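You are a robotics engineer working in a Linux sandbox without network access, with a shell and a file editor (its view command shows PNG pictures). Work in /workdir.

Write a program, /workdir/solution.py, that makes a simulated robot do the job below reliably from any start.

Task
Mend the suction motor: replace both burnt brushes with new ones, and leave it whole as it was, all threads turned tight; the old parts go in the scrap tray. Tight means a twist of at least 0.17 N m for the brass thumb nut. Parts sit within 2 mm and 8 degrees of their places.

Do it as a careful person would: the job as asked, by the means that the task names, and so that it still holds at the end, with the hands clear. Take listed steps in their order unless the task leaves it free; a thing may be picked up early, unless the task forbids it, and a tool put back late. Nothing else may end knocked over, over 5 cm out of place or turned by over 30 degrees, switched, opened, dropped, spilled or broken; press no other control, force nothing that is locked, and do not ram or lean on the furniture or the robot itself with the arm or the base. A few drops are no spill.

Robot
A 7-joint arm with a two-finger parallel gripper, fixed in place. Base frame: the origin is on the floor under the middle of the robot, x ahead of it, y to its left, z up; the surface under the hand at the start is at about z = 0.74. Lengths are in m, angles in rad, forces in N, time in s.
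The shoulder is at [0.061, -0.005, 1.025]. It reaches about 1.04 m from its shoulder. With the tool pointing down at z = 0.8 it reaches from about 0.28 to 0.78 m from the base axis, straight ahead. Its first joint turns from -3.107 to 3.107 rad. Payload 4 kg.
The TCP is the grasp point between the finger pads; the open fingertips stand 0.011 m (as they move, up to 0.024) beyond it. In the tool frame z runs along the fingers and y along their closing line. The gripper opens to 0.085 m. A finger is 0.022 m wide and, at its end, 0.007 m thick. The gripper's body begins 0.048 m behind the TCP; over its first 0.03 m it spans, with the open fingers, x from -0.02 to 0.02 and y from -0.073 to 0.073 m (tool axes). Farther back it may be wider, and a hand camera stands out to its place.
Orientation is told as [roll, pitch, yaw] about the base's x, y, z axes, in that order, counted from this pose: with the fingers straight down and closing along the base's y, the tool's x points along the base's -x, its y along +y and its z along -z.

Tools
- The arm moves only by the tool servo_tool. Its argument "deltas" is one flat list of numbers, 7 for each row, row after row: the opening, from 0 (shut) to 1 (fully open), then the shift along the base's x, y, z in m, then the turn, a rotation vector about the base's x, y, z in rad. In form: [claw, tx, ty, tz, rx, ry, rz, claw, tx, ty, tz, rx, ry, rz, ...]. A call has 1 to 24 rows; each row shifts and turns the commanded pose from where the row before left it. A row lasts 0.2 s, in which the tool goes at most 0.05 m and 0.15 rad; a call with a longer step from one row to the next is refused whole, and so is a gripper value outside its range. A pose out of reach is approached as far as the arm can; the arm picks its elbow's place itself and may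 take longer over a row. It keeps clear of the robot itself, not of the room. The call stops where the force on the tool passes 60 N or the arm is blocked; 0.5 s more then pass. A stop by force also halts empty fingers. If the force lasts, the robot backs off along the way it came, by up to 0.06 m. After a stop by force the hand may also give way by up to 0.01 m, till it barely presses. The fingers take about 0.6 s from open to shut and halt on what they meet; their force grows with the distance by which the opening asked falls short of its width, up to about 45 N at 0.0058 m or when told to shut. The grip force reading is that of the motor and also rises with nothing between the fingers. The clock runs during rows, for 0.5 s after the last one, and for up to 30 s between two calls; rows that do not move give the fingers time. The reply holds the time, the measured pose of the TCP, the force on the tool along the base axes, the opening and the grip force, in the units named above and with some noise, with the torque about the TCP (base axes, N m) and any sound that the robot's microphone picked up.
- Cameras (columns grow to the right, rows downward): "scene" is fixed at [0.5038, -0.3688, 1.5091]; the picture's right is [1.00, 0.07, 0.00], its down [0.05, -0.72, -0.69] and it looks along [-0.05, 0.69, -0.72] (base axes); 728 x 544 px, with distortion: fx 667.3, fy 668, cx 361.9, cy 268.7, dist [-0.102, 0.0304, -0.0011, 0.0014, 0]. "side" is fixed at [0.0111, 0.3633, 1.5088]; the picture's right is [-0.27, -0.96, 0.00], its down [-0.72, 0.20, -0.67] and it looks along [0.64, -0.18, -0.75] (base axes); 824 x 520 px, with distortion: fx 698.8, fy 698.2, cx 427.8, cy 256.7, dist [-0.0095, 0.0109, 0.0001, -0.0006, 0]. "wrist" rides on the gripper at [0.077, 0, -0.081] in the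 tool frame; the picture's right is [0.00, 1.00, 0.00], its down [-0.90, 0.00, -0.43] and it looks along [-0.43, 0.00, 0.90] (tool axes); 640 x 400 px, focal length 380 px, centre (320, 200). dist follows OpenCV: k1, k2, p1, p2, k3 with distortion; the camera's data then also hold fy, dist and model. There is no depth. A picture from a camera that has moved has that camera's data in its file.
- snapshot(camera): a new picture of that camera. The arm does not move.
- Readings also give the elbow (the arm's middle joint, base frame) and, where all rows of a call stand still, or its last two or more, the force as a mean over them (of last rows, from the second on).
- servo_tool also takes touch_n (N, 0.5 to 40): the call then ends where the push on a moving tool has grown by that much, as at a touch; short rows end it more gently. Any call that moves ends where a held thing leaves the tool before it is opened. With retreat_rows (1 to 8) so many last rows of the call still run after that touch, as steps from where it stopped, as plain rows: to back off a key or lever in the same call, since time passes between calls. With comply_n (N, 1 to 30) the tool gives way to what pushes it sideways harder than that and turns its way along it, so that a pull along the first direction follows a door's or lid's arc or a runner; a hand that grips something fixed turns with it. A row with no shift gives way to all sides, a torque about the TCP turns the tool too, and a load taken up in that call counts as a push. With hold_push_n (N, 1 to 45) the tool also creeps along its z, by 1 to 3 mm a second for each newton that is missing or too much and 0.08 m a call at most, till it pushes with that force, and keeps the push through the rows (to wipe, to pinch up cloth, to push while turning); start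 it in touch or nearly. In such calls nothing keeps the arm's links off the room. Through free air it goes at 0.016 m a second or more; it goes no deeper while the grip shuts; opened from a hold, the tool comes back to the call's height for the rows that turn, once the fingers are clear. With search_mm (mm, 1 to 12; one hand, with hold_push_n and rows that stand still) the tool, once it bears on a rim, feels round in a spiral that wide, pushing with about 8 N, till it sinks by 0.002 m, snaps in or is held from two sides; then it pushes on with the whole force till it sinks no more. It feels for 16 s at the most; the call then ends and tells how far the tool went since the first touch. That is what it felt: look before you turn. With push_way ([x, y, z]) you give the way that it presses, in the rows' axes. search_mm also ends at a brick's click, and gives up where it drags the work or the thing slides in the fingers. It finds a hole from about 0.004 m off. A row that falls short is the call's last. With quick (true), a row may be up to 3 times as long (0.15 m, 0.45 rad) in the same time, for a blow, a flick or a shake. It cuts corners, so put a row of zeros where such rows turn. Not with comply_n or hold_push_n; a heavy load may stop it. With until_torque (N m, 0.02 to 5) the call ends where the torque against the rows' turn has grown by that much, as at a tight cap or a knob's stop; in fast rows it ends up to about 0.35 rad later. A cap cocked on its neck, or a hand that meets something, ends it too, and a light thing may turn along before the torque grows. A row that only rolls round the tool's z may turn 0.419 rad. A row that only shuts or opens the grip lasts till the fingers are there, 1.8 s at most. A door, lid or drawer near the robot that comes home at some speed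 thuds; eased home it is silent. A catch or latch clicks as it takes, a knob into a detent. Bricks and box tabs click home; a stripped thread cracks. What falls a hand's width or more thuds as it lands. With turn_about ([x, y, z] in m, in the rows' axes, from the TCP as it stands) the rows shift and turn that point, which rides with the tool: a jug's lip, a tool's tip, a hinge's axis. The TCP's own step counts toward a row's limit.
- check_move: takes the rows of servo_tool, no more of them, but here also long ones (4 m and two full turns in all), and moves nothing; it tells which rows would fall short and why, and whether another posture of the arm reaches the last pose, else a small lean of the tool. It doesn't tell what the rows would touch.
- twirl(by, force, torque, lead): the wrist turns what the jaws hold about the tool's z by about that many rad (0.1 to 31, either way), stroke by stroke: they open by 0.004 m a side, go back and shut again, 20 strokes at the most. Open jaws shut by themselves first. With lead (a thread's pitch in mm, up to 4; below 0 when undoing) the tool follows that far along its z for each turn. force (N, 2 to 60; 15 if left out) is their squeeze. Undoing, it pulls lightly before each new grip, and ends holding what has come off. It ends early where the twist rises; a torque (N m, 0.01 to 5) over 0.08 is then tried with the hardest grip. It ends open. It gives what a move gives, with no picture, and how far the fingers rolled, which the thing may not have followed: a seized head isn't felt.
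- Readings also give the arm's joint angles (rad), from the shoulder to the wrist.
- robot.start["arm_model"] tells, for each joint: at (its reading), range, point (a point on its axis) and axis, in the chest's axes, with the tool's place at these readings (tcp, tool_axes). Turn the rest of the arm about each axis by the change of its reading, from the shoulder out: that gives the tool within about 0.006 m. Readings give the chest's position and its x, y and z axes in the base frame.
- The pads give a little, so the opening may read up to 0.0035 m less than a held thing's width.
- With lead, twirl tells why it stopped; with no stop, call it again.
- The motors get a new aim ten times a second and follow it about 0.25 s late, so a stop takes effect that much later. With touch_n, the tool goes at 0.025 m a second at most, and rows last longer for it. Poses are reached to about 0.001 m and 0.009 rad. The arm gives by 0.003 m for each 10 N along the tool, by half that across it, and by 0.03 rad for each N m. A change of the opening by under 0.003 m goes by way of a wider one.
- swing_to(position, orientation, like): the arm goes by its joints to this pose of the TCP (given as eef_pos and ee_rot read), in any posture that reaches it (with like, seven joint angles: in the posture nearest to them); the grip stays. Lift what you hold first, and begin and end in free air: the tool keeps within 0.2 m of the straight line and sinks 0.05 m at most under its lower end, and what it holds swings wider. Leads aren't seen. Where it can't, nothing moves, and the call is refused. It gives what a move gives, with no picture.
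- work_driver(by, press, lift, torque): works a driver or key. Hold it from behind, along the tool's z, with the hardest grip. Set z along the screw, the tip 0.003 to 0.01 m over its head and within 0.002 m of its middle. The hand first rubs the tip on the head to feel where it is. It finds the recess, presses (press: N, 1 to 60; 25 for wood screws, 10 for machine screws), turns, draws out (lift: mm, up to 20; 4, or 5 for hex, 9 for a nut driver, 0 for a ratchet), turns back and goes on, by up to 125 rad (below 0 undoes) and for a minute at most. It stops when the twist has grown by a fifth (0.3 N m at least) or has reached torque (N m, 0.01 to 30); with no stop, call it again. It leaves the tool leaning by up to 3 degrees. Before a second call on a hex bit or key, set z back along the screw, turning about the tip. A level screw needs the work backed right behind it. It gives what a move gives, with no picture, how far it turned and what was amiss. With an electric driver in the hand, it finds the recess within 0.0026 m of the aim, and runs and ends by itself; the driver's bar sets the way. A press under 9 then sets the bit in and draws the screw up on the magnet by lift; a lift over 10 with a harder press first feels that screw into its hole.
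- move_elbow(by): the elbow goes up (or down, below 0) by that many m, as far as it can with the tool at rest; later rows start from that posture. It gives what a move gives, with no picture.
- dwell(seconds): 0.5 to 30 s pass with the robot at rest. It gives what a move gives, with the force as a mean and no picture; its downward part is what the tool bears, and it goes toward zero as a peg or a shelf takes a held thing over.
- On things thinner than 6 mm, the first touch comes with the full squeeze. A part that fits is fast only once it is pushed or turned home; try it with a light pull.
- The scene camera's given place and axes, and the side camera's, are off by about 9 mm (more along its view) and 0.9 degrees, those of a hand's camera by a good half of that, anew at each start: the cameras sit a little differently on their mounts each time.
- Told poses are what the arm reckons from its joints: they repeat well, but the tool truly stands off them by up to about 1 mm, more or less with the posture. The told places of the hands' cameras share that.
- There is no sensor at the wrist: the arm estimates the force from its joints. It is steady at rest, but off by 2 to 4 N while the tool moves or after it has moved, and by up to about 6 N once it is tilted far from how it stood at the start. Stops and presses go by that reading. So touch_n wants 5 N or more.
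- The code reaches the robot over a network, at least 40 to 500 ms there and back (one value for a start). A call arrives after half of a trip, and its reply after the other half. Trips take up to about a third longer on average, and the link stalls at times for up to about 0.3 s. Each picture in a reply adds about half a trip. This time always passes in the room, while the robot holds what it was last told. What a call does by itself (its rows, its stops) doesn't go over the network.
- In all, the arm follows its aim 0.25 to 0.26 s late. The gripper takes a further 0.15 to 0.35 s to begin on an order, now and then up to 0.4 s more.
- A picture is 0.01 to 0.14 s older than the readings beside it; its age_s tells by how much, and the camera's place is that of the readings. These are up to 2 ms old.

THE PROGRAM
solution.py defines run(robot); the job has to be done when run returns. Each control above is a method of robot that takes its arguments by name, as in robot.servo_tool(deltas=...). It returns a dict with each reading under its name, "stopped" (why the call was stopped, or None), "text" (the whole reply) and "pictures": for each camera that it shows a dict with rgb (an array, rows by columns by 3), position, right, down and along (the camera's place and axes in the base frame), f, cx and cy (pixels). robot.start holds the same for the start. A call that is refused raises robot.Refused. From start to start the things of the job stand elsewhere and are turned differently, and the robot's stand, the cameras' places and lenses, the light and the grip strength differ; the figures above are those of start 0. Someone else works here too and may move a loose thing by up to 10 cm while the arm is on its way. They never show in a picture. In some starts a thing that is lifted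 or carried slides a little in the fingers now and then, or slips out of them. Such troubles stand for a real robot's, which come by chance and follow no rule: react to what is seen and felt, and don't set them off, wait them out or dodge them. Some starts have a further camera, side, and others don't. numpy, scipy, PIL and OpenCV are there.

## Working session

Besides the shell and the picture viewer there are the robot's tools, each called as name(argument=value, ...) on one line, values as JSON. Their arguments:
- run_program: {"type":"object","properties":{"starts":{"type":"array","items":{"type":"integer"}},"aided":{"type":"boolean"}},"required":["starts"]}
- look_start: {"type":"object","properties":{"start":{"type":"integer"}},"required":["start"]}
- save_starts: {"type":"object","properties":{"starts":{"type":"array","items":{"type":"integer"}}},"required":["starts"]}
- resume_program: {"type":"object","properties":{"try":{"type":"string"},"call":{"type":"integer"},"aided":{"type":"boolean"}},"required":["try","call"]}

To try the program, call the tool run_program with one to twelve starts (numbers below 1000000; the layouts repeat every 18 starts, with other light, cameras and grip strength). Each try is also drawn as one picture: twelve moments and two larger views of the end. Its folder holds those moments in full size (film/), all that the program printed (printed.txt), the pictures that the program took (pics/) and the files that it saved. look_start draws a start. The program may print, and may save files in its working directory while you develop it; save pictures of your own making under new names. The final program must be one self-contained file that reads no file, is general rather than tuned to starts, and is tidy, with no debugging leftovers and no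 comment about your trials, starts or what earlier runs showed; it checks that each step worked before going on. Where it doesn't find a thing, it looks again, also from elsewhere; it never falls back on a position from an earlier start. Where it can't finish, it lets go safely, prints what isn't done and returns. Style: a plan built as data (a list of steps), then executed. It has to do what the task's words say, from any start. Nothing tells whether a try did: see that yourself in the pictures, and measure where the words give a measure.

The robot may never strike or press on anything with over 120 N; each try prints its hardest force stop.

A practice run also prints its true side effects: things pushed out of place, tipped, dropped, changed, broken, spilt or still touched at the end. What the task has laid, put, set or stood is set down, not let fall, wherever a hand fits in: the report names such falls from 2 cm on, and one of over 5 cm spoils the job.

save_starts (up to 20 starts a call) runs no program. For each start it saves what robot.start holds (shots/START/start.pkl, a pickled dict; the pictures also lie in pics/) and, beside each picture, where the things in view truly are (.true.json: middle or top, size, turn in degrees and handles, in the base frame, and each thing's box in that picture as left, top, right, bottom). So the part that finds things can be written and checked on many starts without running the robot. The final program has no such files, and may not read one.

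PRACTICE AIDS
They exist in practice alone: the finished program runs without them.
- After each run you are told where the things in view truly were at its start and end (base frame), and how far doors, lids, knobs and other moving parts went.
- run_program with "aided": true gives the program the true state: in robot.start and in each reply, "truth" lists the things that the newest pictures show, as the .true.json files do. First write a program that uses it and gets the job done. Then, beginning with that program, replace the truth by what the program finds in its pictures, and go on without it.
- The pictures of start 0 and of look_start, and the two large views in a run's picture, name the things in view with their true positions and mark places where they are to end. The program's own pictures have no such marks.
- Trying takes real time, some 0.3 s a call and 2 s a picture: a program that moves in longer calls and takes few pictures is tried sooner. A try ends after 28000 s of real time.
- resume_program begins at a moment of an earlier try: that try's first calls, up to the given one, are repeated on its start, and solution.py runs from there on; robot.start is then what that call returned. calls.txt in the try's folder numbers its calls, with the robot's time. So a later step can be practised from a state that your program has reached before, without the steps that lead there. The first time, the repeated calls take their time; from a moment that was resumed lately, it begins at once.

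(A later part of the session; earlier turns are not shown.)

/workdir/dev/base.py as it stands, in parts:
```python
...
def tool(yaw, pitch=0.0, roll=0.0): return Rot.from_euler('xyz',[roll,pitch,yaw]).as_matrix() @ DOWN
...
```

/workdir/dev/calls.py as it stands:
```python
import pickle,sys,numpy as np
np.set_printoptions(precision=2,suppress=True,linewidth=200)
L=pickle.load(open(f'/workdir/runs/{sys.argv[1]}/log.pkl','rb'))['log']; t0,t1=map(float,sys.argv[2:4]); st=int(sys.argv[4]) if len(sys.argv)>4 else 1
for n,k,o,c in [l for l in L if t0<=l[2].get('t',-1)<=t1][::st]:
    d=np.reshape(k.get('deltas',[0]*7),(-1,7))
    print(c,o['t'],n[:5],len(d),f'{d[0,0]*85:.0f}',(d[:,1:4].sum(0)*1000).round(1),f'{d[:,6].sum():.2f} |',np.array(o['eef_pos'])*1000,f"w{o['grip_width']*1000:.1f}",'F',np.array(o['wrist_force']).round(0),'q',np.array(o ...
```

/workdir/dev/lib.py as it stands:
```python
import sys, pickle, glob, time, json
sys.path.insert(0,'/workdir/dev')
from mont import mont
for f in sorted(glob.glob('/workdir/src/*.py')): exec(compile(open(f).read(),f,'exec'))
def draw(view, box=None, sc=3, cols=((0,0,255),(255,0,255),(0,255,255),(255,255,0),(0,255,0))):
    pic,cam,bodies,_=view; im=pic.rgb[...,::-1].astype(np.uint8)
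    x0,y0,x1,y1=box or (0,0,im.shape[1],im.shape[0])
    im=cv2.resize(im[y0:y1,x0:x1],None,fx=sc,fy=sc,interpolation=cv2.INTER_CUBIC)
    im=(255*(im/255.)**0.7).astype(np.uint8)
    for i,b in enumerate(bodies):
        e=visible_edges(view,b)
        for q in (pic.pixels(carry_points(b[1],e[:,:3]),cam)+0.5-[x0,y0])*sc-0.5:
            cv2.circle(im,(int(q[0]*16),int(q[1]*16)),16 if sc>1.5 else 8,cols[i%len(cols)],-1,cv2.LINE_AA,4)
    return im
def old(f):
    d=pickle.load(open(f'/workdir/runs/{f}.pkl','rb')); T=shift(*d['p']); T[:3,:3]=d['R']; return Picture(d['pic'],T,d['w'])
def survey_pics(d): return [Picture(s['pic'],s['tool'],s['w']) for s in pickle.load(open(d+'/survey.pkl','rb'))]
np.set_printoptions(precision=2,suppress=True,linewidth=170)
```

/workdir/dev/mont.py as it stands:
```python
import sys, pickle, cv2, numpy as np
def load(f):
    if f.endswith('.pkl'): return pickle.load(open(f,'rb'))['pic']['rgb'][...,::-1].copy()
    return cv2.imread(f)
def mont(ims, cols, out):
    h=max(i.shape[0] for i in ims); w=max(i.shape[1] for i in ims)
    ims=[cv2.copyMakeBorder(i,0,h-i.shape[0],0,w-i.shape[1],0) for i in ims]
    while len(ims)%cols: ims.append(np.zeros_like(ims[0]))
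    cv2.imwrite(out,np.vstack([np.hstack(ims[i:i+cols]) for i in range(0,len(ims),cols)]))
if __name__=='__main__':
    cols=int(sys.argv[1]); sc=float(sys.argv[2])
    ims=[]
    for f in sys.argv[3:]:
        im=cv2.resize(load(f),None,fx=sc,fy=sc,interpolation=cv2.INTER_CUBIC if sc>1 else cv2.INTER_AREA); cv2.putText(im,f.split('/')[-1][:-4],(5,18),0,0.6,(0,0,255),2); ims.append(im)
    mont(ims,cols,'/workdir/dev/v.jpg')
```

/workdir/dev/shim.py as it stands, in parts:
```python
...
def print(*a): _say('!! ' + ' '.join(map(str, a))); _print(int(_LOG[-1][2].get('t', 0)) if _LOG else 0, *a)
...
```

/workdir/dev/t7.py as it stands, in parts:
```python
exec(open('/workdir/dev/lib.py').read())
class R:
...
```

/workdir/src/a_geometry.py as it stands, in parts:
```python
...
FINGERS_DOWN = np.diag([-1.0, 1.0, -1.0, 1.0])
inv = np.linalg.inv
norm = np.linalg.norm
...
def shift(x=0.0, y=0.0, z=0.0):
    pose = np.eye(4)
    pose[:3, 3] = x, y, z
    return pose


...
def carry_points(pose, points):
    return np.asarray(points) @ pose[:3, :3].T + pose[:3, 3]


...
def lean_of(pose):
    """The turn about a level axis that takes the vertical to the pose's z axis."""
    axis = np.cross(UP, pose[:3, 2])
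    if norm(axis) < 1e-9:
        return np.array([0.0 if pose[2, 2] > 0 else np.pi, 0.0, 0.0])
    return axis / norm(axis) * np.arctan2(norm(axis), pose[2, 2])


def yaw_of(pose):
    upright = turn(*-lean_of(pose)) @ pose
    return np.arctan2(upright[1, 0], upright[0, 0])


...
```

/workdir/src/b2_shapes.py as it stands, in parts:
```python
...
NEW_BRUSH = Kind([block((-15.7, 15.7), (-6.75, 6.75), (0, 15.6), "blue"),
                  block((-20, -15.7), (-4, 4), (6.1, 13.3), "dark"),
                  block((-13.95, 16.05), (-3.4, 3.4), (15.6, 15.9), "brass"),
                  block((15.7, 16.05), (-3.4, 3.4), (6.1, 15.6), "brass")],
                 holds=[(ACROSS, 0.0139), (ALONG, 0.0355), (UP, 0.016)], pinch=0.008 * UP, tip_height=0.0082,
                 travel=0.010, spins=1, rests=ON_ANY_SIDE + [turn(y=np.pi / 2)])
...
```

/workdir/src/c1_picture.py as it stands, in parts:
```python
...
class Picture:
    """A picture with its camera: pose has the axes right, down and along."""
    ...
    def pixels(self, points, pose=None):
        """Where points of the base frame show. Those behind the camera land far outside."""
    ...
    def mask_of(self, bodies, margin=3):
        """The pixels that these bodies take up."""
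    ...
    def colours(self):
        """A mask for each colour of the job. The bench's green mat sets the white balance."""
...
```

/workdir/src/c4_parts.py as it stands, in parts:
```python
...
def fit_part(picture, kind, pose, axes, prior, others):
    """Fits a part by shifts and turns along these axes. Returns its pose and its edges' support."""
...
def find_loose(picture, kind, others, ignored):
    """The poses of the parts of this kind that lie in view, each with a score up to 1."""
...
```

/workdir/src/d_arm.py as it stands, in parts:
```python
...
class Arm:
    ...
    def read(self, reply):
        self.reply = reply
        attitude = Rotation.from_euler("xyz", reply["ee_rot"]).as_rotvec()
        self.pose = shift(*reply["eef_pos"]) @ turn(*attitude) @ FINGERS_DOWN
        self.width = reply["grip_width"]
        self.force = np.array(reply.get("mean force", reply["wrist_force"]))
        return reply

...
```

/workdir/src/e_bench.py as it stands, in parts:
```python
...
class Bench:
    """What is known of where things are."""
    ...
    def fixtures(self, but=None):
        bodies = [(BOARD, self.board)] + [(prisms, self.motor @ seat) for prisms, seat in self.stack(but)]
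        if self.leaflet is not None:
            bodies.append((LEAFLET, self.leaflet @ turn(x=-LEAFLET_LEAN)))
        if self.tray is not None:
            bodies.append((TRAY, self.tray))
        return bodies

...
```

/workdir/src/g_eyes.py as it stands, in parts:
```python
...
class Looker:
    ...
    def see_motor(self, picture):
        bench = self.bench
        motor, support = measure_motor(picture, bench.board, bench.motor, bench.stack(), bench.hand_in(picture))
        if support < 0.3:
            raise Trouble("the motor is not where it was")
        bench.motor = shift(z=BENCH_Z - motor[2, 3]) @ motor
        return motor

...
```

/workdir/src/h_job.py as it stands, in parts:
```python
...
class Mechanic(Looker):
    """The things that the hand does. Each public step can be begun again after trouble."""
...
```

```bash
cd /workdir; awk '$1>440 && $1<556' runs/017_start20/trace.txt | grep -v 'pic#' | cut -c1-175 | tail -42
```

```text
 472.6 measure_held  -> <0.2 0.1 31.5 y-179.7 l-0.1,1.4v> 0.84
 472.6 measure_motor  -> <497.4 -161.2 740.5 y-90.3 l0.0,0.0> 0.78
 476.1 feel <497.2 -195.1 864.0 y90.0 l1.4,-0.1v><497.1 -194.8 866.1 y90.1 l1.0,-0.2v>  -> 0.0021
 480.2 measure_motor  -> <497.1 -161.0 740.3 y-90.5 l0.0,0.0> 0.79
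 480.2 measure_motor  -> <497.3 -161.0 740.5 y-90.3 l0.0,0.0> 0.87
 480.2 seat_error  -> 0.0006 0.0090 0.95
 480.2 == fit the second new brush, its carbon toward the shaft
 481.7 find_loose  -> 0.72 <583.9 21.8 740.0 y44.5 l0.0,0.0>
 481.7 choose_grasp  -> <583.9 21.8 772.2 y44.5 l0.0,0.0v> 0.0139
 486.6 find_loose  -> 0.85 <583.5 22.9 740.0 y44.0 l0.0,0.0>
 486.6 choose_grasp  -> <583.5 22.9 772.2 y44.0 l0.0,0.0v> 0.0139
 489.2 feel <583.5 22.9 772.2 y44.0 l0.0,0.0v><583.4 22.7 771.9 y44.0 l0.1,0.1v>  -> 0.0003
 491.7 measure_held  -> <0.7 -0.0 31.3 y0.2 l0.0,-0.2v> 0.89
 496.5 measure_held  -> <0.6 0.1 31.4 y0.2 l0.1,-0.2v> 0.81
 496.5 measure_motor  -> <497.3 -161.5 740.6 y-90.3 l0.0,0.0> 0.87
 500.1 feel <497.6 -127.4 864.0 y89.9 l-0.2,0.1v><497.5 -127.3 865.9 y89.8 l-0.1,0.1v>  -> 0.0019
 504.1 measure_motor  -> <497.1 -161.2 740.8 y-90.4 l0.0,0.0> 0.87
 504.1 measure_motor  -> <497.1 -161.4 740.2 y-90.4 l0.0,0.0> 0.92
 504.1 seat_error  -> 0.0016 0.0154 0.98
 504.1 == put the end bracket back
 507.2 find_loose  -> 0.42 <485.9 -453.7 763.6 y60.0 l22.9,-13.2v> 0.88 <359.1 -305.1 740.0 y71.5 l0.0,0.0>
 507.2 choose_grasp  -> <359.1 -305.1 771.5 y71.5 l0.0,0.0v> 0.0268
 512.6 find_loose  -> 0.46 <246.9 -339.2 763.6 y14.7 l6.7,-25.6v> 0.82 <359.0 -304.8 740.0 y71.6 l0.0,0.0> 0.47 <248.4 -219.7 763.6 y31.0 l13.6,-22.7v>
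 512.6 choose_grasp  -> <359.0 -304.8 771.5 y71.6 l0.0,0.0v> 0.0268
 516.1 feel <359.0 -304.8 771.5 y71.6 l0.0,0.0v><358.8 -305.3 770.9 y71.7 l0.1,-0.0v>  -> 0.0008
 518.6 measure_held  -> <-0.3 0.0 30.7 y0.2 l-0.0,0.4v> 0.73
 523.2 measure_held  -> <-0.3 -0.0 30.6 y0.3 l-0.0,0.7v> 0.77
 523.2 measure_motor  -> <497.6 -161.6 741.7 y-90.5 l0.0,0.0> 0.86
 529.5 feel <497.6 -162.2 881.3 y89.8 l0.7,-0.0v><497.5 -162.1 882.2 y89.7 l0.8,-0.0v>  -> 0.0009
 533.1 measure_motor  -> <497.2 -161.4 740.6 y-90.4 l0.0,0.0> 0.85
 533.1 measure_motor  -> <497.3 -161.7 740.3 y-90.4 l0.0,0.0> 0.88
 533.1 seat_error  -> 0.0003 0.0100 0.87
 533.1 == screw the first thumb nut tight
 535.2 find_loose  -> 0.86 <454.4 -289.7 740.0 y1.0 l0.0,0.0> 0.87 <372.4 -189.0 740.0 y1.7 l0.0,0.0>
 535.2 choose_grasp  -> <372.4 -189.0 779.0 y91.7 l0.0,0.0v> 0.0226
 539.8 find_loose  -> 0.92 <371.9 -189.2 740.0 y-1.8 l0.0,0.0>
 539.8 choose_grasp  -> <371.9 -189.2 779.0 y88.2 l0.0,0.0v> 0.0226
 542.8 feel <371.9 -189.2 779.0 y88.2 l0.0,0.0v><371.3 -189.1 779.0 y88.0 l0.0,0.0v>  -> 0.0006
 545.3 measure_held  -> <-1.1 0.1 39.0 y90.0 l-0.0,0.1v> 0.89
 549.8 measure_held  -> <-1.1 0.1 39.1 y90.0 l-0.1,0.2v> 0.90
 549.8 measure_motor  -> <498.1 -161.6 740.5 y-90.5 l0.0,0.0> 0.86
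 554.0 feel <452.1 -162.5 899.5 y89.5 l0.2,-0.1v><452.0 -162.1 907.3 y89.4 l-0.0,-0.1v> stopped in row 7: the force on the tool changed by -> 0.0078
```

```bash
cd /workdir; awk '$1>1015 && $1<1110' runs/017_start23/trace.txt | cut -c1-170 | grep -vE 'choose|^ ?10[5-8]'
```

```text
1016.2 pic#44 call 451 put_in w=14.0 elbow 1.31
1016.2 measure_held  -> <0.9 -0.0 32.7 y-0.3 l0.1,-0.2v> 0.77
1016.2 measure_motor  -> <536.0 380.2 740.2 y-43.8 l0.0,0.0> 0.79
1019.5 feel <511.2 404.0 864.9 y135.9 l-0.2,-0.1v><510.6 404.7 873.7 y135.8 l-0.1,-0.1v> stopped in row 8: the force on the tool changed by -> 0.0089
1031.3 feel_round <511.4 405.1 868.9 y134.6 l-1.2,-0.5v> stopped in row 2: it sank and bears again, or is h -> 
1032.5 feel <511.4 405.1 864.9 y134.6 l-1.2,-0.5v><511.5 405.0 868.7 y134.6 l-1.1,-0.5v>  -> 0.0038
1034.8 pic#45 call 458 fit w=22.7 elbow 1.30
1035.9 pic#46 call 460 fit w=22.7 elbow 1.32
1035.9 measure_motor  -> <535.3 380.7 740.1 y-44.9 l0.0,0.0> 0.80
1035.9 measure_motor  -> <535.5 380.7 740.1 y-44.9 l0.0,0.0> 0.85
1035.9 seat_error  -> 0.0029 0.0349 0.96
1035.9 !! Trouble with 'fit the second new brush, its carbon toward the shaft': the part does not sit in its place
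1038.0 pic#47 call 463 take_out w=22.7 elbow 1.31
1038.0 measure_motor  -> <535.5 380.7 740.2 y-44.9 l0.0,0.0> 0.80
1040.3 feel <512.0 404.2 866.4 y135.1 l0.0,0.0v><511.6 404.6 865.7 y135.1 l0.1,0.1v>  -> 0.0009
1043.5 feel <512.0 404.2 879.4 y135.1 l0.0,0.0v><511.8 404.8 880.3 y135.1 l0.1,0.1v>  -> 0.0011
1043.5 pic#48 call 468 take_out w=14.0 elbow 1.30
1043.5 measure_held  -> <0.1 0.0 31.5 y-0.1 l-0.0,-0.3v> 0.72
1044.5 pic#49 call 470 put_in w=14.0 elbow 1.31
1044.5 measure_held  -> <0.2 0.0 31.4 y-0.1 l-0.1,-0.4v> 0.78
1044.5 measure_motor  -> <535.3 380.7 740.0 y-44.9 l0.0,0.0> 0.80
1047.7 feel <511.4 404.5 863.4 y135.0 l-0.2,-0.3v><511.4 404.8 866.1 y135.1 l-0.2,-0.6v>  -> 0.0027
1091.5 pic#61 call 513 fit w=36.0 elbow 1.31
1092.5 pic#62 call 515 fit w=36.0 elbow 1.32
1092.5 measure_motor  -> <535.3 380.8 740.3 y-44.6 l0.0,0.0> 0.73
1092.5 measure_motor  -> <535.4 380.9 740.3 y-44.7 l0.0,0.0> 0.76
1092.5 seat_error  -> 0.0002 0.0053 0.83
1092.5 == screw the first thumb nut tight
1094.3 pic#63 call 517 find w=36.0 elbow 1.40
1094.3 find_loose  -> 0.78 <444.7 291.3 767.0 y0.2 l0.0,0.0v>
1099.6 pic#64 call 521 pick_up w=32.0 elbow 1.33
1099.6 find_loose  -> 0.39 <582.2 260.2 740.0 y0.1 l0.0,0.0> 0.64 <446.2 288.5 740.0 y1.2 l0.0,0.0>
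1099.6 !! Trouble with 'screw the first thumb nut tight': the part is no longer where it was
1103.4 pic#65 call 524 find w=32.0 elbow 1.40
1103.4 find_loose  -> 0.78 <443.7 290.4 767.0 y-1.3 l0.0,0.0v>
1107.2 pic#66 call 527 pick_up w=32.0 elbow 1.33
1107.2 find_loose  -> 0.64 <446.7 288.0 740.0 y-0.4 l0.0,0.0>
1107.2 !! Trouble with 'screw the first thumb nut tight': the part is no longer where it was
```

```bash
cd /workdir; cat >> dev/lib.py <<'E'
class Run:
    def __init__(s,name):
        s.name=name.split('/')[-1]; d=pickle.load(open(f'/workdir/runs/{s.name}/log.pkl','rb')); s.pics,s.log,s.start=d['pics'],d['log'],d['start']
    def at(s,i):
        d=s.pics[i]; p=Picture(dict(d['pic'],rgb=cv2.imdecode(d['pic']['rgb'],1)),d.get('tool'),d.get('w')); m=Mechanic(s)
        if d.get('mount') is not None:
            p.pose=p.tool@d['mount']; m.mount=d['mount']; m.bench=b=Bench(d['board']); b.motor,b.tray,b.leaflet,b.bare=d['motor'],d['tray'],d['leaflet'],d['bare'].copy()
            for n,(pl,po) in d['parts'].items(): b.parts[n].place,b.parts[n].pose=pl,po
            m.arm.pose=m.arm.aim=p.tool; m.arm.width=d['w']
        return m,p
    def truth(s,i,name):
        T=s.pics[i]['truth']; T=T['things'] if isinstance(T,dict) else T or []
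        return [(t['centre'],t['yaw'],t['tilt']) for t in T if name in t['name'] and 'centre' in t]
PAL=dict(mat=(60,140,60),pale=(220,220,220),dark=(30,30,30),wood=(90,140,190),brass=(0,200,255),blue=(255,80,0),red=(0,0,255))
def cm(p):
    o=np.zeros(p.rgb.shape); n=np.zeros(p.rgb.shape[:2])
    for c,v in PAL.items(): o[p.colours[c]]+=v; n+=p.colours[c]
    o[n==0]=(255,0,255); return (o/np.maximum(n,1)[...,None]).astype(np.uint8)
def F(v):
    q = v @ FINGERS_DOWN if v[2, 2] < -0.3 else v
    return '<%.1f %.1f %.1f y%.1f l%.1f,%.1f%s>' % (*v[:3, 3] * 1000, np.degrees(yaw_of(q)), *np.degrees(lean_of(q))[:2], 'v' * (q is not v))
E
cat > dev/show.py <<'E'
# show.py cols scale run:idx[m][@x,y,w,h] ...   (m = colour masks)
exec(open('/workdir/dev/lib.py').read())
ims=[]; R={}; sc=float(sys.argv[2])
for a in sys.argv[3:]:
    if ':' in a: r,a=a.split(':')
    a,_,box=a.partition('@'); R.setdefault(r,None); R[r]=R[r] or Run(r); m,p=R[r].at(int(a.rstrip('mb')))
    im=cm(p) if a.endswith('m') else cv2.resize(np.dstack([m.bench.bare[::-1,::-1]*200]*3).astype(np.uint8),(400,400),interpolation=0) if a.endswith('b') else p.rgb[...,::-1].astype(np.uint8)
    if box: x,y,w,h=map(int,box.split(',')); im=cv2.resize(im[y:y+h,x:x+w],(640,640*h//w),interpolation=cv2.INTER_CUBIC)
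    im=cv2.resize(im,None,fx=sc,fy=sc,interpolation=cv2.INTER_AREA); cv2.putText(im,f'{r[9:]}#{a}',(4,16),0,.55,(0,0,255),2); ims.append(im)
mont(ims,int(sys.argv[1]),'/workdir/dev/v.jpg')
E
python3 dev/show.py 4 0.6 017_start23:63@240,200,160,100 63m@240,200,160,100 64@240,140,160,100 64m@240,140,160,100 45 017_start21:-1 -1m -1b
cat > dev/t8.py <<'E'
exec(open('/workdir/dev/lib.py').read())
for r in sys.argv[1:]:
    R=Run(r)
    for i,d in enumerate(R.pics):
        if d.get('who',[''])[-1]=='fit':
            m,p=R.at(i); M=m.see_motor(p); b=m.bench
            if b.parts['bracket'].place=='motor': continue
            print(r[-7:],i,*[f'{(inv(M)@x[0])[:2,3]*1000} {x[1]:.2f}' for q in b.at('motor') if q.kind is NEW_BRUSH for x in [max((fit_part(p,q.kind,M@q.seat@shift(x=s),M,[.002,.001,0,0,0,.02],p.fingers+b.fixtures(q)) for s in (-.002,0,.002)),key=lambda t:t[1])]],[round(norm(np.array(t[0][:2])-M[:2,3])*1000,1) for t in R.truth(i,'blue') if t[0][2]>.8],[t[0][2] for t in R.truth(i,'blue')])
E
python3 dev/t8.py runs/017_start2?
```

```text
start20 35 [33.27 -0.07] 0.92 [np.float64(31.0)] [0.748, 0.842]
start20 36 [33.27 -0.02] 0.98 [np.float64(30.9)] [0.748, 0.842]
start20 41 [33.25 -0.08] 0.95 [-33.33   0.19] 0.96 [np.float64(31.2), np.float64(30.8)] [0.842, 0.842]
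start20 42 [33.35 -0.08] 0.98 [-33.07   0.26] 0.99 [np.float64(31.4), np.float64(30.6)] [0.842, 0.842]
start21 39 [33.26  0.18] 0.90 [np.float64(31.8)] [0.748, 0.842]
start21 40 [33.47  0.17] 0.99 [np.float64(31.7)] [0.748, 0.842]
start21 50 [33.32  0.14] 0.93 [-33.31   0.27] 0.99 [np.float64(31.3), np.float64(31.6)] [0.842, 0.842]
start21 51 [33.36  0.13] 0.99 [-33.28   0.24] 0.98 [np.float64(31.5), np.float64(31.4)] [0.842, 0.842]
start23 38 [33.19  0.14] 0.87 [np.float64(32.1)] [0.842, 0.748]
start23 39 [32.97  0.15] 0.99 [np.float64(32.3)] [0.842, 0.748]
start23 45 [33.25  0.12] 0.79 [-33.8    0.21] 0.88 [np.float64(31.4), np.float64(31.5)] [0.842, 0.842]
start23 46 [33.29  0.04] 0.96 [-33.59   0.28] 0.98 [np.float64(31.3), np.float64(31.7)] [0.842, 0.842]
start23 50 [33.24  0.13] 0.78 [-33.77   0.11] 0.91 [np.float64(31.4), np.float64(31.5)] [0.842, 0.842]
start23 51 [33.47  0.07] 0.97 [-33.75   0.24] 0.96 [np.float64(31.5), np.float64(31.4)] [0.842, 0.842]
start23 55 [33.22  0.12] 0.82 [-33.84   0.08] 0.92 [np.float64(31.4), np.float64(31.6)] [0.842, 0.842]
start23 56 [33.38  0.08] 0.97 [-33.74   0.07] 0.97 [np.float64(31.4), np.float64(31.5)] [0.842, 0.842]
```

View /workdir/dev/v.jpg

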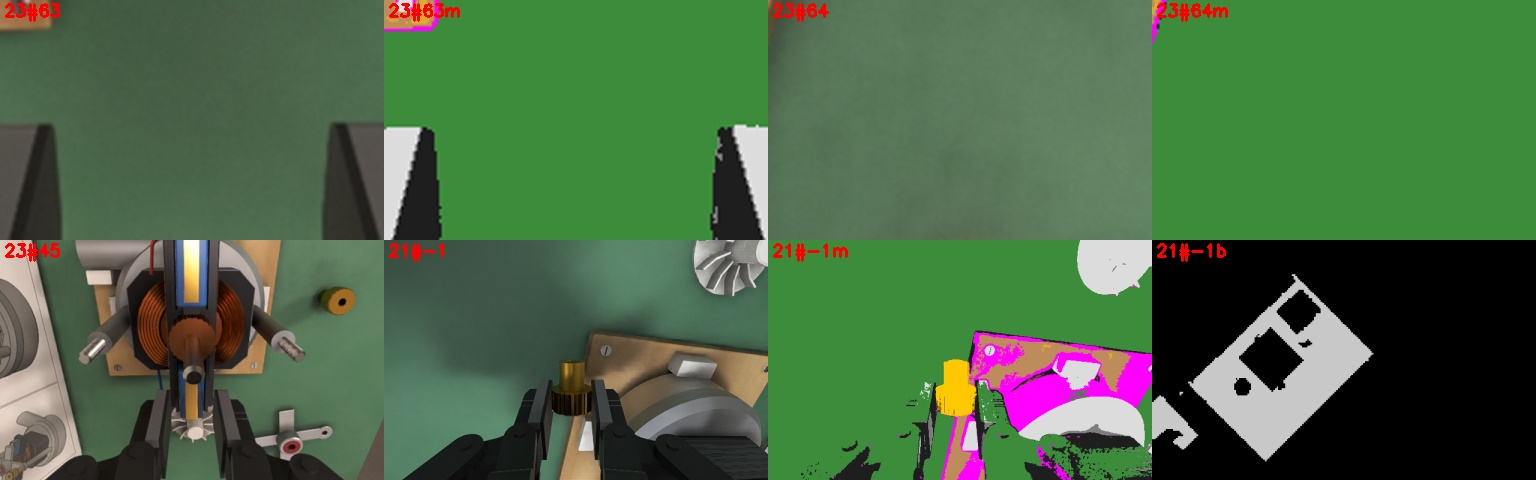

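```bash
cd /workdir; cat > dev/t9.py <<'E'
# t9.py run idx part ... : loose finder, drawn
exec(open('/workdir/dev/lib.py').read())
ims=[]
for a in sys.argv[1:]:
    r,i,n=a.split(':'); R=Run(r); m,p=R.at(int(i)); b=m.bench; q=b.parts[n]; o=b.fixtures()+p.fingers
    f=sorted(find_loose(p,q.kind,o,p.mask_of(o,1)),key=lambda t:-t[0]); print(a,[(round(s,2),F(T)) for s,T in f],R.truth(int(i),{'nut':'nut','new':'blue','bur':'burnt','fan':'fan','bra':'bracket'}[n[:3]]))
    T=f[0][1] if f else q.pose; c=np.clip(p.pixels(carry_points(T,q.kind.middle)).astype(int),60,[580,340]); box=(c[0]-60,c[1]-60,c[0]+60,c[1]+60)
    ims+=[draw((p,p.pose,[(q.kind.prisms,T)],o),box,2.5),cv2.resize(cm(p)[box[1]:box[3],box[0]:box[2]],None,fx=2.5,fy=2.5,interpolation=0)]
mont(ims,4,'dev/v.jpg')
E
python3 dev/t9.py '017_start23:63:nut 1' '017_start23:64:nut 1'; grep -E 'thud|!!' runs/017_start2[13]/trace.txt | cut -c10-130 | head -20
```

```text
017_start23:63:nut 1 [(np.float64(0.78), '<444.7 291.3 767.0 y0.2 l0.0,0.0v>')] [([0.588, 0.257, 0.754], 94.0, 0), ([0.447, 0.288, 0.754], 90.0, 0)]
017_start23:64:nut 1 [(np.float64(0.64), '<446.2 288.5 740.0 y1.2 l0.0,0.0>'), (np.float64(0.39), '<582.2 260.2 740.0 y0.1 l0.0,0.0>')] [([0.588, 0.257, 0.754], 94.0, 0), ([0.447, 0.288, 0.754], 90.0, 0)]
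start21/trace.txt: 211.5 !! Trouble with 'undo the first thumb nut': the part slipped out of the fingers
start21/trace.txt: 212.4 !! Trouble with 'undo the first thumb nut': the part slipped out of the fingers
start21/trace.txt: 376.9 !! Trouble with 'undo the first thumb nut': the part slipped out of the fingers
start21/trace.txt: 701.6 !! Trouble with 'undo the second thumb nut': the part slipped out of the fingers
start21/trace.txt:1102.6    call 474 [0.4466, 0.2886, 0.9598] heard: thud
start21/trace.txt:1103.6 !! Trouble with 'screw the first thumb nut tight': the part slipped out of the fingers
start21/trace.txt:1119.8 !! Trouble with 'screw the first thumb nut tight': there is no free spot on the bench
start21/trace.txt:1119.8 !! Trouble with 'screw the first thumb nut tight': there is no free spot on the bench
start21/trace.txt:1119.8 !! Trouble with 'screw the first thumb nut tight': there is no free spot on the bench
start21/trace.txt:1119.8 !! Trouble with 'screw the first thumb nut tight': there is no free spot on the bench
start21/trace.txt:1119.8 !! Trouble with 'screw the first thumb nut tight': there is no free spot on the bench
start21/trace.txt:1119.8 !! Trouble with 'let go safely': there is no free spot on the bench
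start21/trace.txt:1119.8 !! Trouble with 'let go safely': there is no free spot on the bench
start21/trace.txt:1119.8 !! Trouble with 'let go safely': there is no free spot on the bench
start21/trace.txt:1119.8 !! Trouble with 'let go safely': there is no free spot on the bench
start21/trace.txt:1119.8 !! Trouble with 'let go safely': there is no free spot on the bench
start21/trace.txt:1119.8 !! Trouble with 'let go safely': there is no free spot on the bench
start21/trace.txt:1119.8 !! Not done: screw the first thumb nut tight; screw the second thumb nut tight; push the fan hom
start23/trace.txt: 189.4 !! Trouble with 'undo the first thumb nut': the part slipped out of the fingers
start23/trace.txt: 339.9 !! Trouble with 'undo the first thumb nut': the part slipped out of the fingers
```

View /workdir/dev/v.jpg

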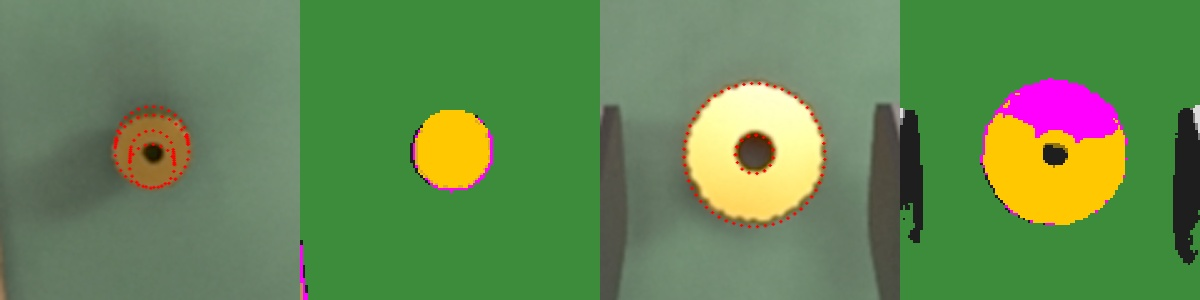

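```bash
cd /workdir; awk '$1>1088 && $1<1119.7' runs/017_start21/trace.txt | cut -c1-170; python3 dev/calls.py 017_start21 1097 1104 | cut -c1-150; grep measure_held runs/017_start21/trace.txt | cut -c1-7,24-80 | paste - - -
```

```text
1088.9 pic#58 call 464 find w=36.0 elbow 1.40
1088.9 find_loose  -> 0.87 <447.3 288.1 740.0 y3.6 l0.0,0.0>
1088.9 choose_grasp  -> <447.3 288.1 779.0 y-176.4 l0.0,0.0v> 0.0226
1094.4 pic#59 call 468 pick_up w=32.0 elbow 1.35
1094.4 find_loose  -> 0.93 <447.1 287.9 740.0 y-0.8 l0.0,0.0>
1094.4 choose_grasp  -> <447.1 287.9 779.0 y179.2 l0.0,0.0v> 0.0226
1097.8 feel <447.1 287.9 779.0 y179.2 l0.0,0.0v><446.4 288.4 778.0 y179.4 l-0.2,0.0v>  -> 0.0013
1100.5 pic#60 call 473 pick_up w=22.8 elbow 1.34
1100.5 measure_held  -> <0.3 -0.1 38.8 y180.0 l0.0,0.1v> 0.91
1102.6    call 474 [0.4466, 0.2886, 0.9598] heard: thud
1103.6    call 475 [0.4465, 0.2885, 0.9595] stopped in row 1: the held thing left the tool; the commanded pose is now the measured one
1103.6 !! Trouble with 'screw the first thumb nut tight': the part slipped out of the fingers
1106.0 pic#61 call 478 find w=32.0 elbow 1.40
1106.0 find_loose  -> 0.88 <425.3 359.1 746.3 y-33.0 l39.6,61.1>
1106.0 choose_grasp  -> <440.1 345.1 770.1 y-33.0 l10.1,-6.5v> 0.0226
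1113.4 pic#62 call 481 pick_up w=32.0 elbow 1.34
1113.4 find_loose  -> 0.88 <425.0 358.9 746.3 y-33.4 l40.0,60.8>
1113.4 choose_grasp  -> <439.6 344.7 770.1 y-33.4 l10.0,-6.6v> 0.0226
1117.1 feel <439.6 344.7 770.1 y-33.4 l10.0,-6.6v><440.2 345.3 770.2 y-33.4 l10.0,-6.5v>  -> 0.0008
470 1097.8 servo 4 32 [  0.   -0.3 -15.9] -0.00 | [446.4 288.4 778. ] w31.6 F [-1. -0.  1.] q [ 0.01  1.72 -0.   -0.65] e1.33 
471 1099.1 servo 1 0 [0. 0. 0.] 0.00 | [446.7 288.5 778.5] w22.8 F [-1. -1.  1.] q [ 0.01  1.72 -0.   -0.65] e1.33 
472 1100.5 servo 3 0 [ 0.  0. 20.] 0.00 | [446.5 288.6 798.5] w22.8 F [-0.  0. -2.] q [ 0.01  1.71 -0.   -0.65] e1.34 
474 1102.6 servo 4 0 [  0.    0.  161.1] 0.00 | [446.6 288.6 959.8] w0.0 F [ 0. -0.  0.] q [ 0.01  1.51  0.   -0.65] e1.40 
475 1103.6 servo 6 0 [54.9 59.8  0. ] -0.78 | [446.5 288.5 959.5] w0.0 F [-1. -1.  0.] q [ 0.01  1.51  0.   -0.65] e1.40 stopped in row 1: the held th
  38.6  <0.1 -0.1 37.8 y-180.0 l0.2,-0.3v> 0.89	  41.9  <-0.2 -0.1 38.0 y-180.0 l0.2,-0.6v> 0.94	 517.7  <2.7 0.3 39.4 y-0.0 l-0.2,0.2v> 0.73
 522.2  <2.6 0.4 39.8 y-0.0 l-0.5,0.4v> 0.76	 846.0  <1.6 0.2 39.3 y-0.0 l-0.1,-0.1v> 0.78	 851.7  <1.3 0.1 40.2 y-0.0 l-0.2,-0.1v> 0.78
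 876.6  <-0.3 -0.2 31.5 y-179.9 l0.1,0.6v> 0.82	 879.9  <-0.3 -0.2 31.6 y-179.9 l0.1,0.1v> 0.81	 963.4  <-0.5 -0.1 32.9 y-179.8 l-0.1,0.4v> 0.81
 970.9  <-0.3 -0.1 32.8 y-179.8 l-0.1,-0.7v> 0.85	 994.8  <-3.5 -1.3 35.1 y90.6 l-0.4,-12.3v> 0.80	 999.8  <-3.8 -1.4 35.4 y91.2 l-0.7,-12.6v> 0.84
1023.5  <-0.5 -0.1 31.7 y0.1 l-0.0,-0.5v> 0.74	1028.5  <0.3 -0.1 31.8 y0.1 l0.0,-0.5v> 0.82	1052.1  <-0.1 -0.2 31.8 y-0.5 l0.2,0.7v> 0.76
1057.3  <2.2 -0.1 34.2 y-0.2 l0.0,1.6v> 0.68	1100.5  <0.3 -0.1 38.8 y180.0 l0.0,0.1v> 0.91	1119.8  <20.3 -0.0 24.5 y0.1 l0.2,-107.1> 0.95
```

```bash
cd /workdir && ls && ls src dev && wc -l src/*.py && cat dev/build.sh dev/shim.py dev/sub.py dev/lib.py
```

```text
__pycache__
dev
pics
runs
shots
solution.py
src
start0
dev:
MT0.npy
all_scene0.jpg
all_scene1.jpg
all_wrist0.jpg
all_wrist1.jpg
base.py
build.sh
calls.py
dims.pkl
dims.py
dims2.py
dims3.py
e1.py
e2.py
e3.py
e4.py
e5.py
e6.py
e7.py
e8.py
e9.py
lib.py
mock0.py
mont.py
shim.py
show.py
sub.py
t1.py
t2.py
t3.py
t4.py
t5.py
t6.py
t7.py
t8.py
t9.py
t_coarse.py
v.jpg
v1.jpg
v2.jpg

src:
a_geometry.py
b1_solids.py
b2_shapes.py
c1_picture.py
c2_fit.py
c3_calibrate.py
c4_parts.py
d_arm.py
e_bench.py
f_grasp.py
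g_eyes.py
h_job.py
   93 src/a_geometry.py
   74 src/b1_solids.py
  124 src/b2_shapes.py
  147 src/c1_picture.py
   76 src/c2_fit.py
   62 src/c3_calibrate.py
   96 src/c4_parts.py
  144 src/d_arm.py
   82 src/e_bench.py
   98 src/f_grasp.py
  158 src/g_eyes.py
  279 src/h_job.py
 1433 total
#!/bin/bash
# build.sh [dev [stop-words]]
cd /workdir; cat src/*.py > solution.py
if [ "$1" = dev ]; then cat dev/shim.py >> solution.py; [ -n "$2" ] && echo "_STOP = '$2'" >> solution.py; fi
python3 -c "import solution" && wc -l solution.py


# ---- development shim
import pickle, sys, time, traceback
_LOG, _PICS, _TXT = [], [], []
_STOP = None
def _f(v):
    if isinstance(v, np.ndarray) and v.shape == (4, 4):
        q = v @ FINGERS_DOWN if v[2, 2] < -0.3 else v
        return '<%.1f %.1f %.1f y%.1f l%.1f,%.1f%s>' % (*v[:3, 3] * 1000, np.degrees(yaw_of(q)), *np.degrees(lean_of(q))[:2], 'v' * (q is not v))
    if isinstance(v, (tuple, list)): return ' '.join(_f(x) for x in v)
    if isinstance(v, (float, np.floating)): return '%.4f' % v if abs(v) < 0.1 else '%.2f' % v
    if isinstance(v, Part): return v.name
    return str(v) if isinstance(v, (int, str, bool, np.bool_)) else ''
def _say(s): _TXT.append('%6.1f %s' % (_LOG[-1][2].get('t', 0) if _LOG else 0, s))
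def _trace(owner, name, after=None):
    fn = owner[name] if isinstance(owner, dict) else getattr(owner, name)
    def g(*a, **k):
        t = time.process_time(); r = fn(*a, **k); t = time.process_time() - t
        _say(f'{name} {after(*a) if after else ""} -> {_f(r)}' + (f' cpu{t:.1f}' if t > 1.5 else '')); return r
    owner.__setitem__(name, g) if isinstance(owner, dict) else setattr(owner, name, g)
for _n in ('calibrate', 'measure_motor', 'measure_held', 'choose_grasp', 'choose_parking', 'find_loose'): _trace(globals(), _n)
_trace(Looker, 'seat_error'); _trace(Looker, 'find_tray', lambda s, *a: _f([s.bench.tray, inv(s.bench.motor) @ s.bench.leaflet]))
_H = lambda a: _f(a.pose) + ' ' + ' '.join(l[:50] for l in a.reply['text'].splitlines() if l.startswith(('heard', 'stopped', 'fingers rolled')))
_trace(Arm, 'feel', lambda s, g, *a: _f(g) + _H(s)); _trace(Arm, 'feel_round', _H); _trace(Arm, 'twirl', lambda s: _H(s) + str(s.reply['stopped']))
_look = Looker.look
def _look2(s):
    p = _look(s); b = s.bench; who = [f.name for f in traceback.extract_stack()[-4:-1]]
    st = dict(mount=s.mount, tool=p.tool, w=s.arm.width, who=who, call=_R.n, t=s.arm.reply['t'])
    if b: st.update(board=b.board, motor=b.motor, tray=b.tray, leaflet=b.leaflet, bare=b.bare.copy(), parts={n: (q.place, q.pose) for n, q in b.parts.items()})
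    _PICS[-1].update(st); _say(f'pic#{len(_PICS) - 1} call {_R.n} {who[-1]} w={s.arm.width * 1000:.1f} elbow {s.arm.reply["elbow"][2]:.2f}'); return p
Looker.look = _look2
_carry = carry_out
def carry_out(m, step):
    if m.bench:
        for n, q in m.bench.parts.items(): q.name = n
    _say('== ' + step.words)
    if _STOP and _STOP in step.words: raise SystemExit
    return _carry(m, step)
_print = print
def print(*a): _say('!! ' + ' '.join(map(str, a))); _print(int(_LOG[-1][2].get('t', 0)) if _LOG else 0, *a)
class _R:
    n = 0
    def __init__(s, r): s.r, s.start, s.Refused = r, r.start, r.Refused
    def __getattr__(s, name):
        def g(**k):
            _R.n += 1; o = getattr(s.r, name)(**k)
            if name == 'snapshot': _PICS.append(dict(pic=o['pictures'][k['camera']], truth=o.get('truth')))
            else:
                _LOG.append((name, k, {a: b for a, b in o.items() if a not in ('pictures', 'truth')}, _R.n))
                for l in o['text'].splitlines():
                    if l.startswith('heard') or 'left the tool' in l or 'out of reach' in l: _say(f'   call {_R.n} {o.get("eef_pos")} {l[:90]}')
                if o.get('t', 0) > 1900: raise SystemExit
            return o
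        return g
_run = run
def run(robot):
    try: _run(_R(robot))
    except SystemExit: _print('cut short')
    except Exception: _print(traceback.format_exc()[-900:]); _say(traceback.format_exc())
    for p in _PICS: p['pic'] = dict(p['pic'], rgb=cv2.imencode('.png', np.asarray(p['pic']['rgb'], np.uint8))[1])
    pickle.dump(dict(log=_LOG, pics=_PICS, start={k: v for k, v in robot.start.items() if k != 'pictures'}), open('log.pkl', 'wb'))
    open('trace.txt', 'w').write('\n'.join(_TXT) + '\n')
def sub(f,a,b):
    f='/workdir/src/'+f if '/' not in f else f
    s=open(f).read(); assert s.count(a)>=1,(f,a); open(f,'w').write(s.replace(a,b))
import sys, pickle, glob, time, json
sys.path.insert(0,'/workdir/dev')
from mont import mont
for f in sorted(glob.glob('/workdir/src/*.py')): exec(compile(open(f).read(),f,'exec'))
def draw(view, box=None, sc=3, cols=((0,0,255),(255,0,255),(0,255,255),(255,255,0),(0,255,0))):
    pic,cam,bodies,_=view; im=pic.rgb[...,::-1].astype(np.uint8)
    x0,y0,x1,y1=box or (0,0,im.shape[1],im.shape[0])
    im=cv2.resize(im[y0:y1,x0:x1],None,fx=sc,fy=sc,interpolation=cv2.INTER_CUBIC)
    im=(255*(im/255.)**0.7).astype(np.uint8)
    for i,b in enumerate(bodies):
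        e=visible_edges(view,b)
        for q in (pic.pixels(carry_points(b[1],e[:,:3]),cam)+0.5-[x0,y0])*sc-0.5:
            cv2.circle(im,(int(q[0]*16),int(q[1]*16)),16 if sc>1.5 else 8,cols[i%len(cols)],-1,cv2.LINE_AA,4)
    return im
def old(f):
    d=pickle.load(open(f'/workdir/runs/{f}.pkl','rb')); T=shift(*d['p']); T[:3,:3]=d['R']; return Picture(d['pic'],T,d['w'])
def survey_pics(d): return [Picture(s['pic'],s['tool'],s['w']) for s in pickle.load(open(d+'/survey.pkl','rb'))]
np.set_printoptions(precision=2,suppress=True,linewidth=170)
class Run:
    def __init__(s,name):
        s.name=name.split('/')[-1]; d=pickle.load(open(f'/workdir/runs/{s.name}/log.pkl','rb')); s.pics,s.log,s.start=d['pics'],d['log'],d['start']
    def at(s,i):
        d=s.pics[i]; p=Picture(dict(d['pic'],rgb=cv2.imdecode(d['pic']['rgb'],1)),d.get('tool'),d.get('w')); m=Mechanic(s)
        if d.get('mount') is not None:
            p.pose=p.tool@d['mount']; m.mount=d['mount']; m.bench=b=Bench(d['board']); b.motor,b.tray,b.leaflet,b.bare=d['motor'],d['tray'],d['leaflet'],d['bare'].copy()
            for n,(pl,po) in d['parts'].items(): b.parts[n].place,b.parts[n].pose=pl,po
            m.arm.pose=m.arm.aim=p.tool; m.arm.width=d['w']
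        return m,p
    def truth(s,i,name):
        T=s.pics[i]['truth']; T=T['things'] if isinstance(T,dict) else T or []
        return [(t['centre'],t['yaw'],t['tilt']) for t in T if name in t['name'] and 'centre' in t]
PAL=dict(mat=(60,140,60),pale=(220,220,220),dark=(30,30,30),wood=(90,140,190),brass=(0,200,255),blue=(255,80,0),red=(0,0,255))
def cm(p):
    o=np.zeros(p.rgb.shape); n=np.zeros(p.rgb.shape[:2])
    for c,v in PAL.items(): o[p.colours[c]]+=v; n+=p.colours[c]
    o[n==0]=(255,0,255); return (o/np.maximum(n,1)[...,None]).astype(np.uint8)
def F(v):
    q = v @ FINGERS_DOWN if v[2, 2] < -0.3 else v
    return '<%.1f %.1f %.1f y%.1f l%.1f,%.1f%s>' % (*v[:3, 3] * 1000, np.degrees(yaw_of(q)), *np.degrees(lean_of(q))[:2], 'v' * (q is not v))
```

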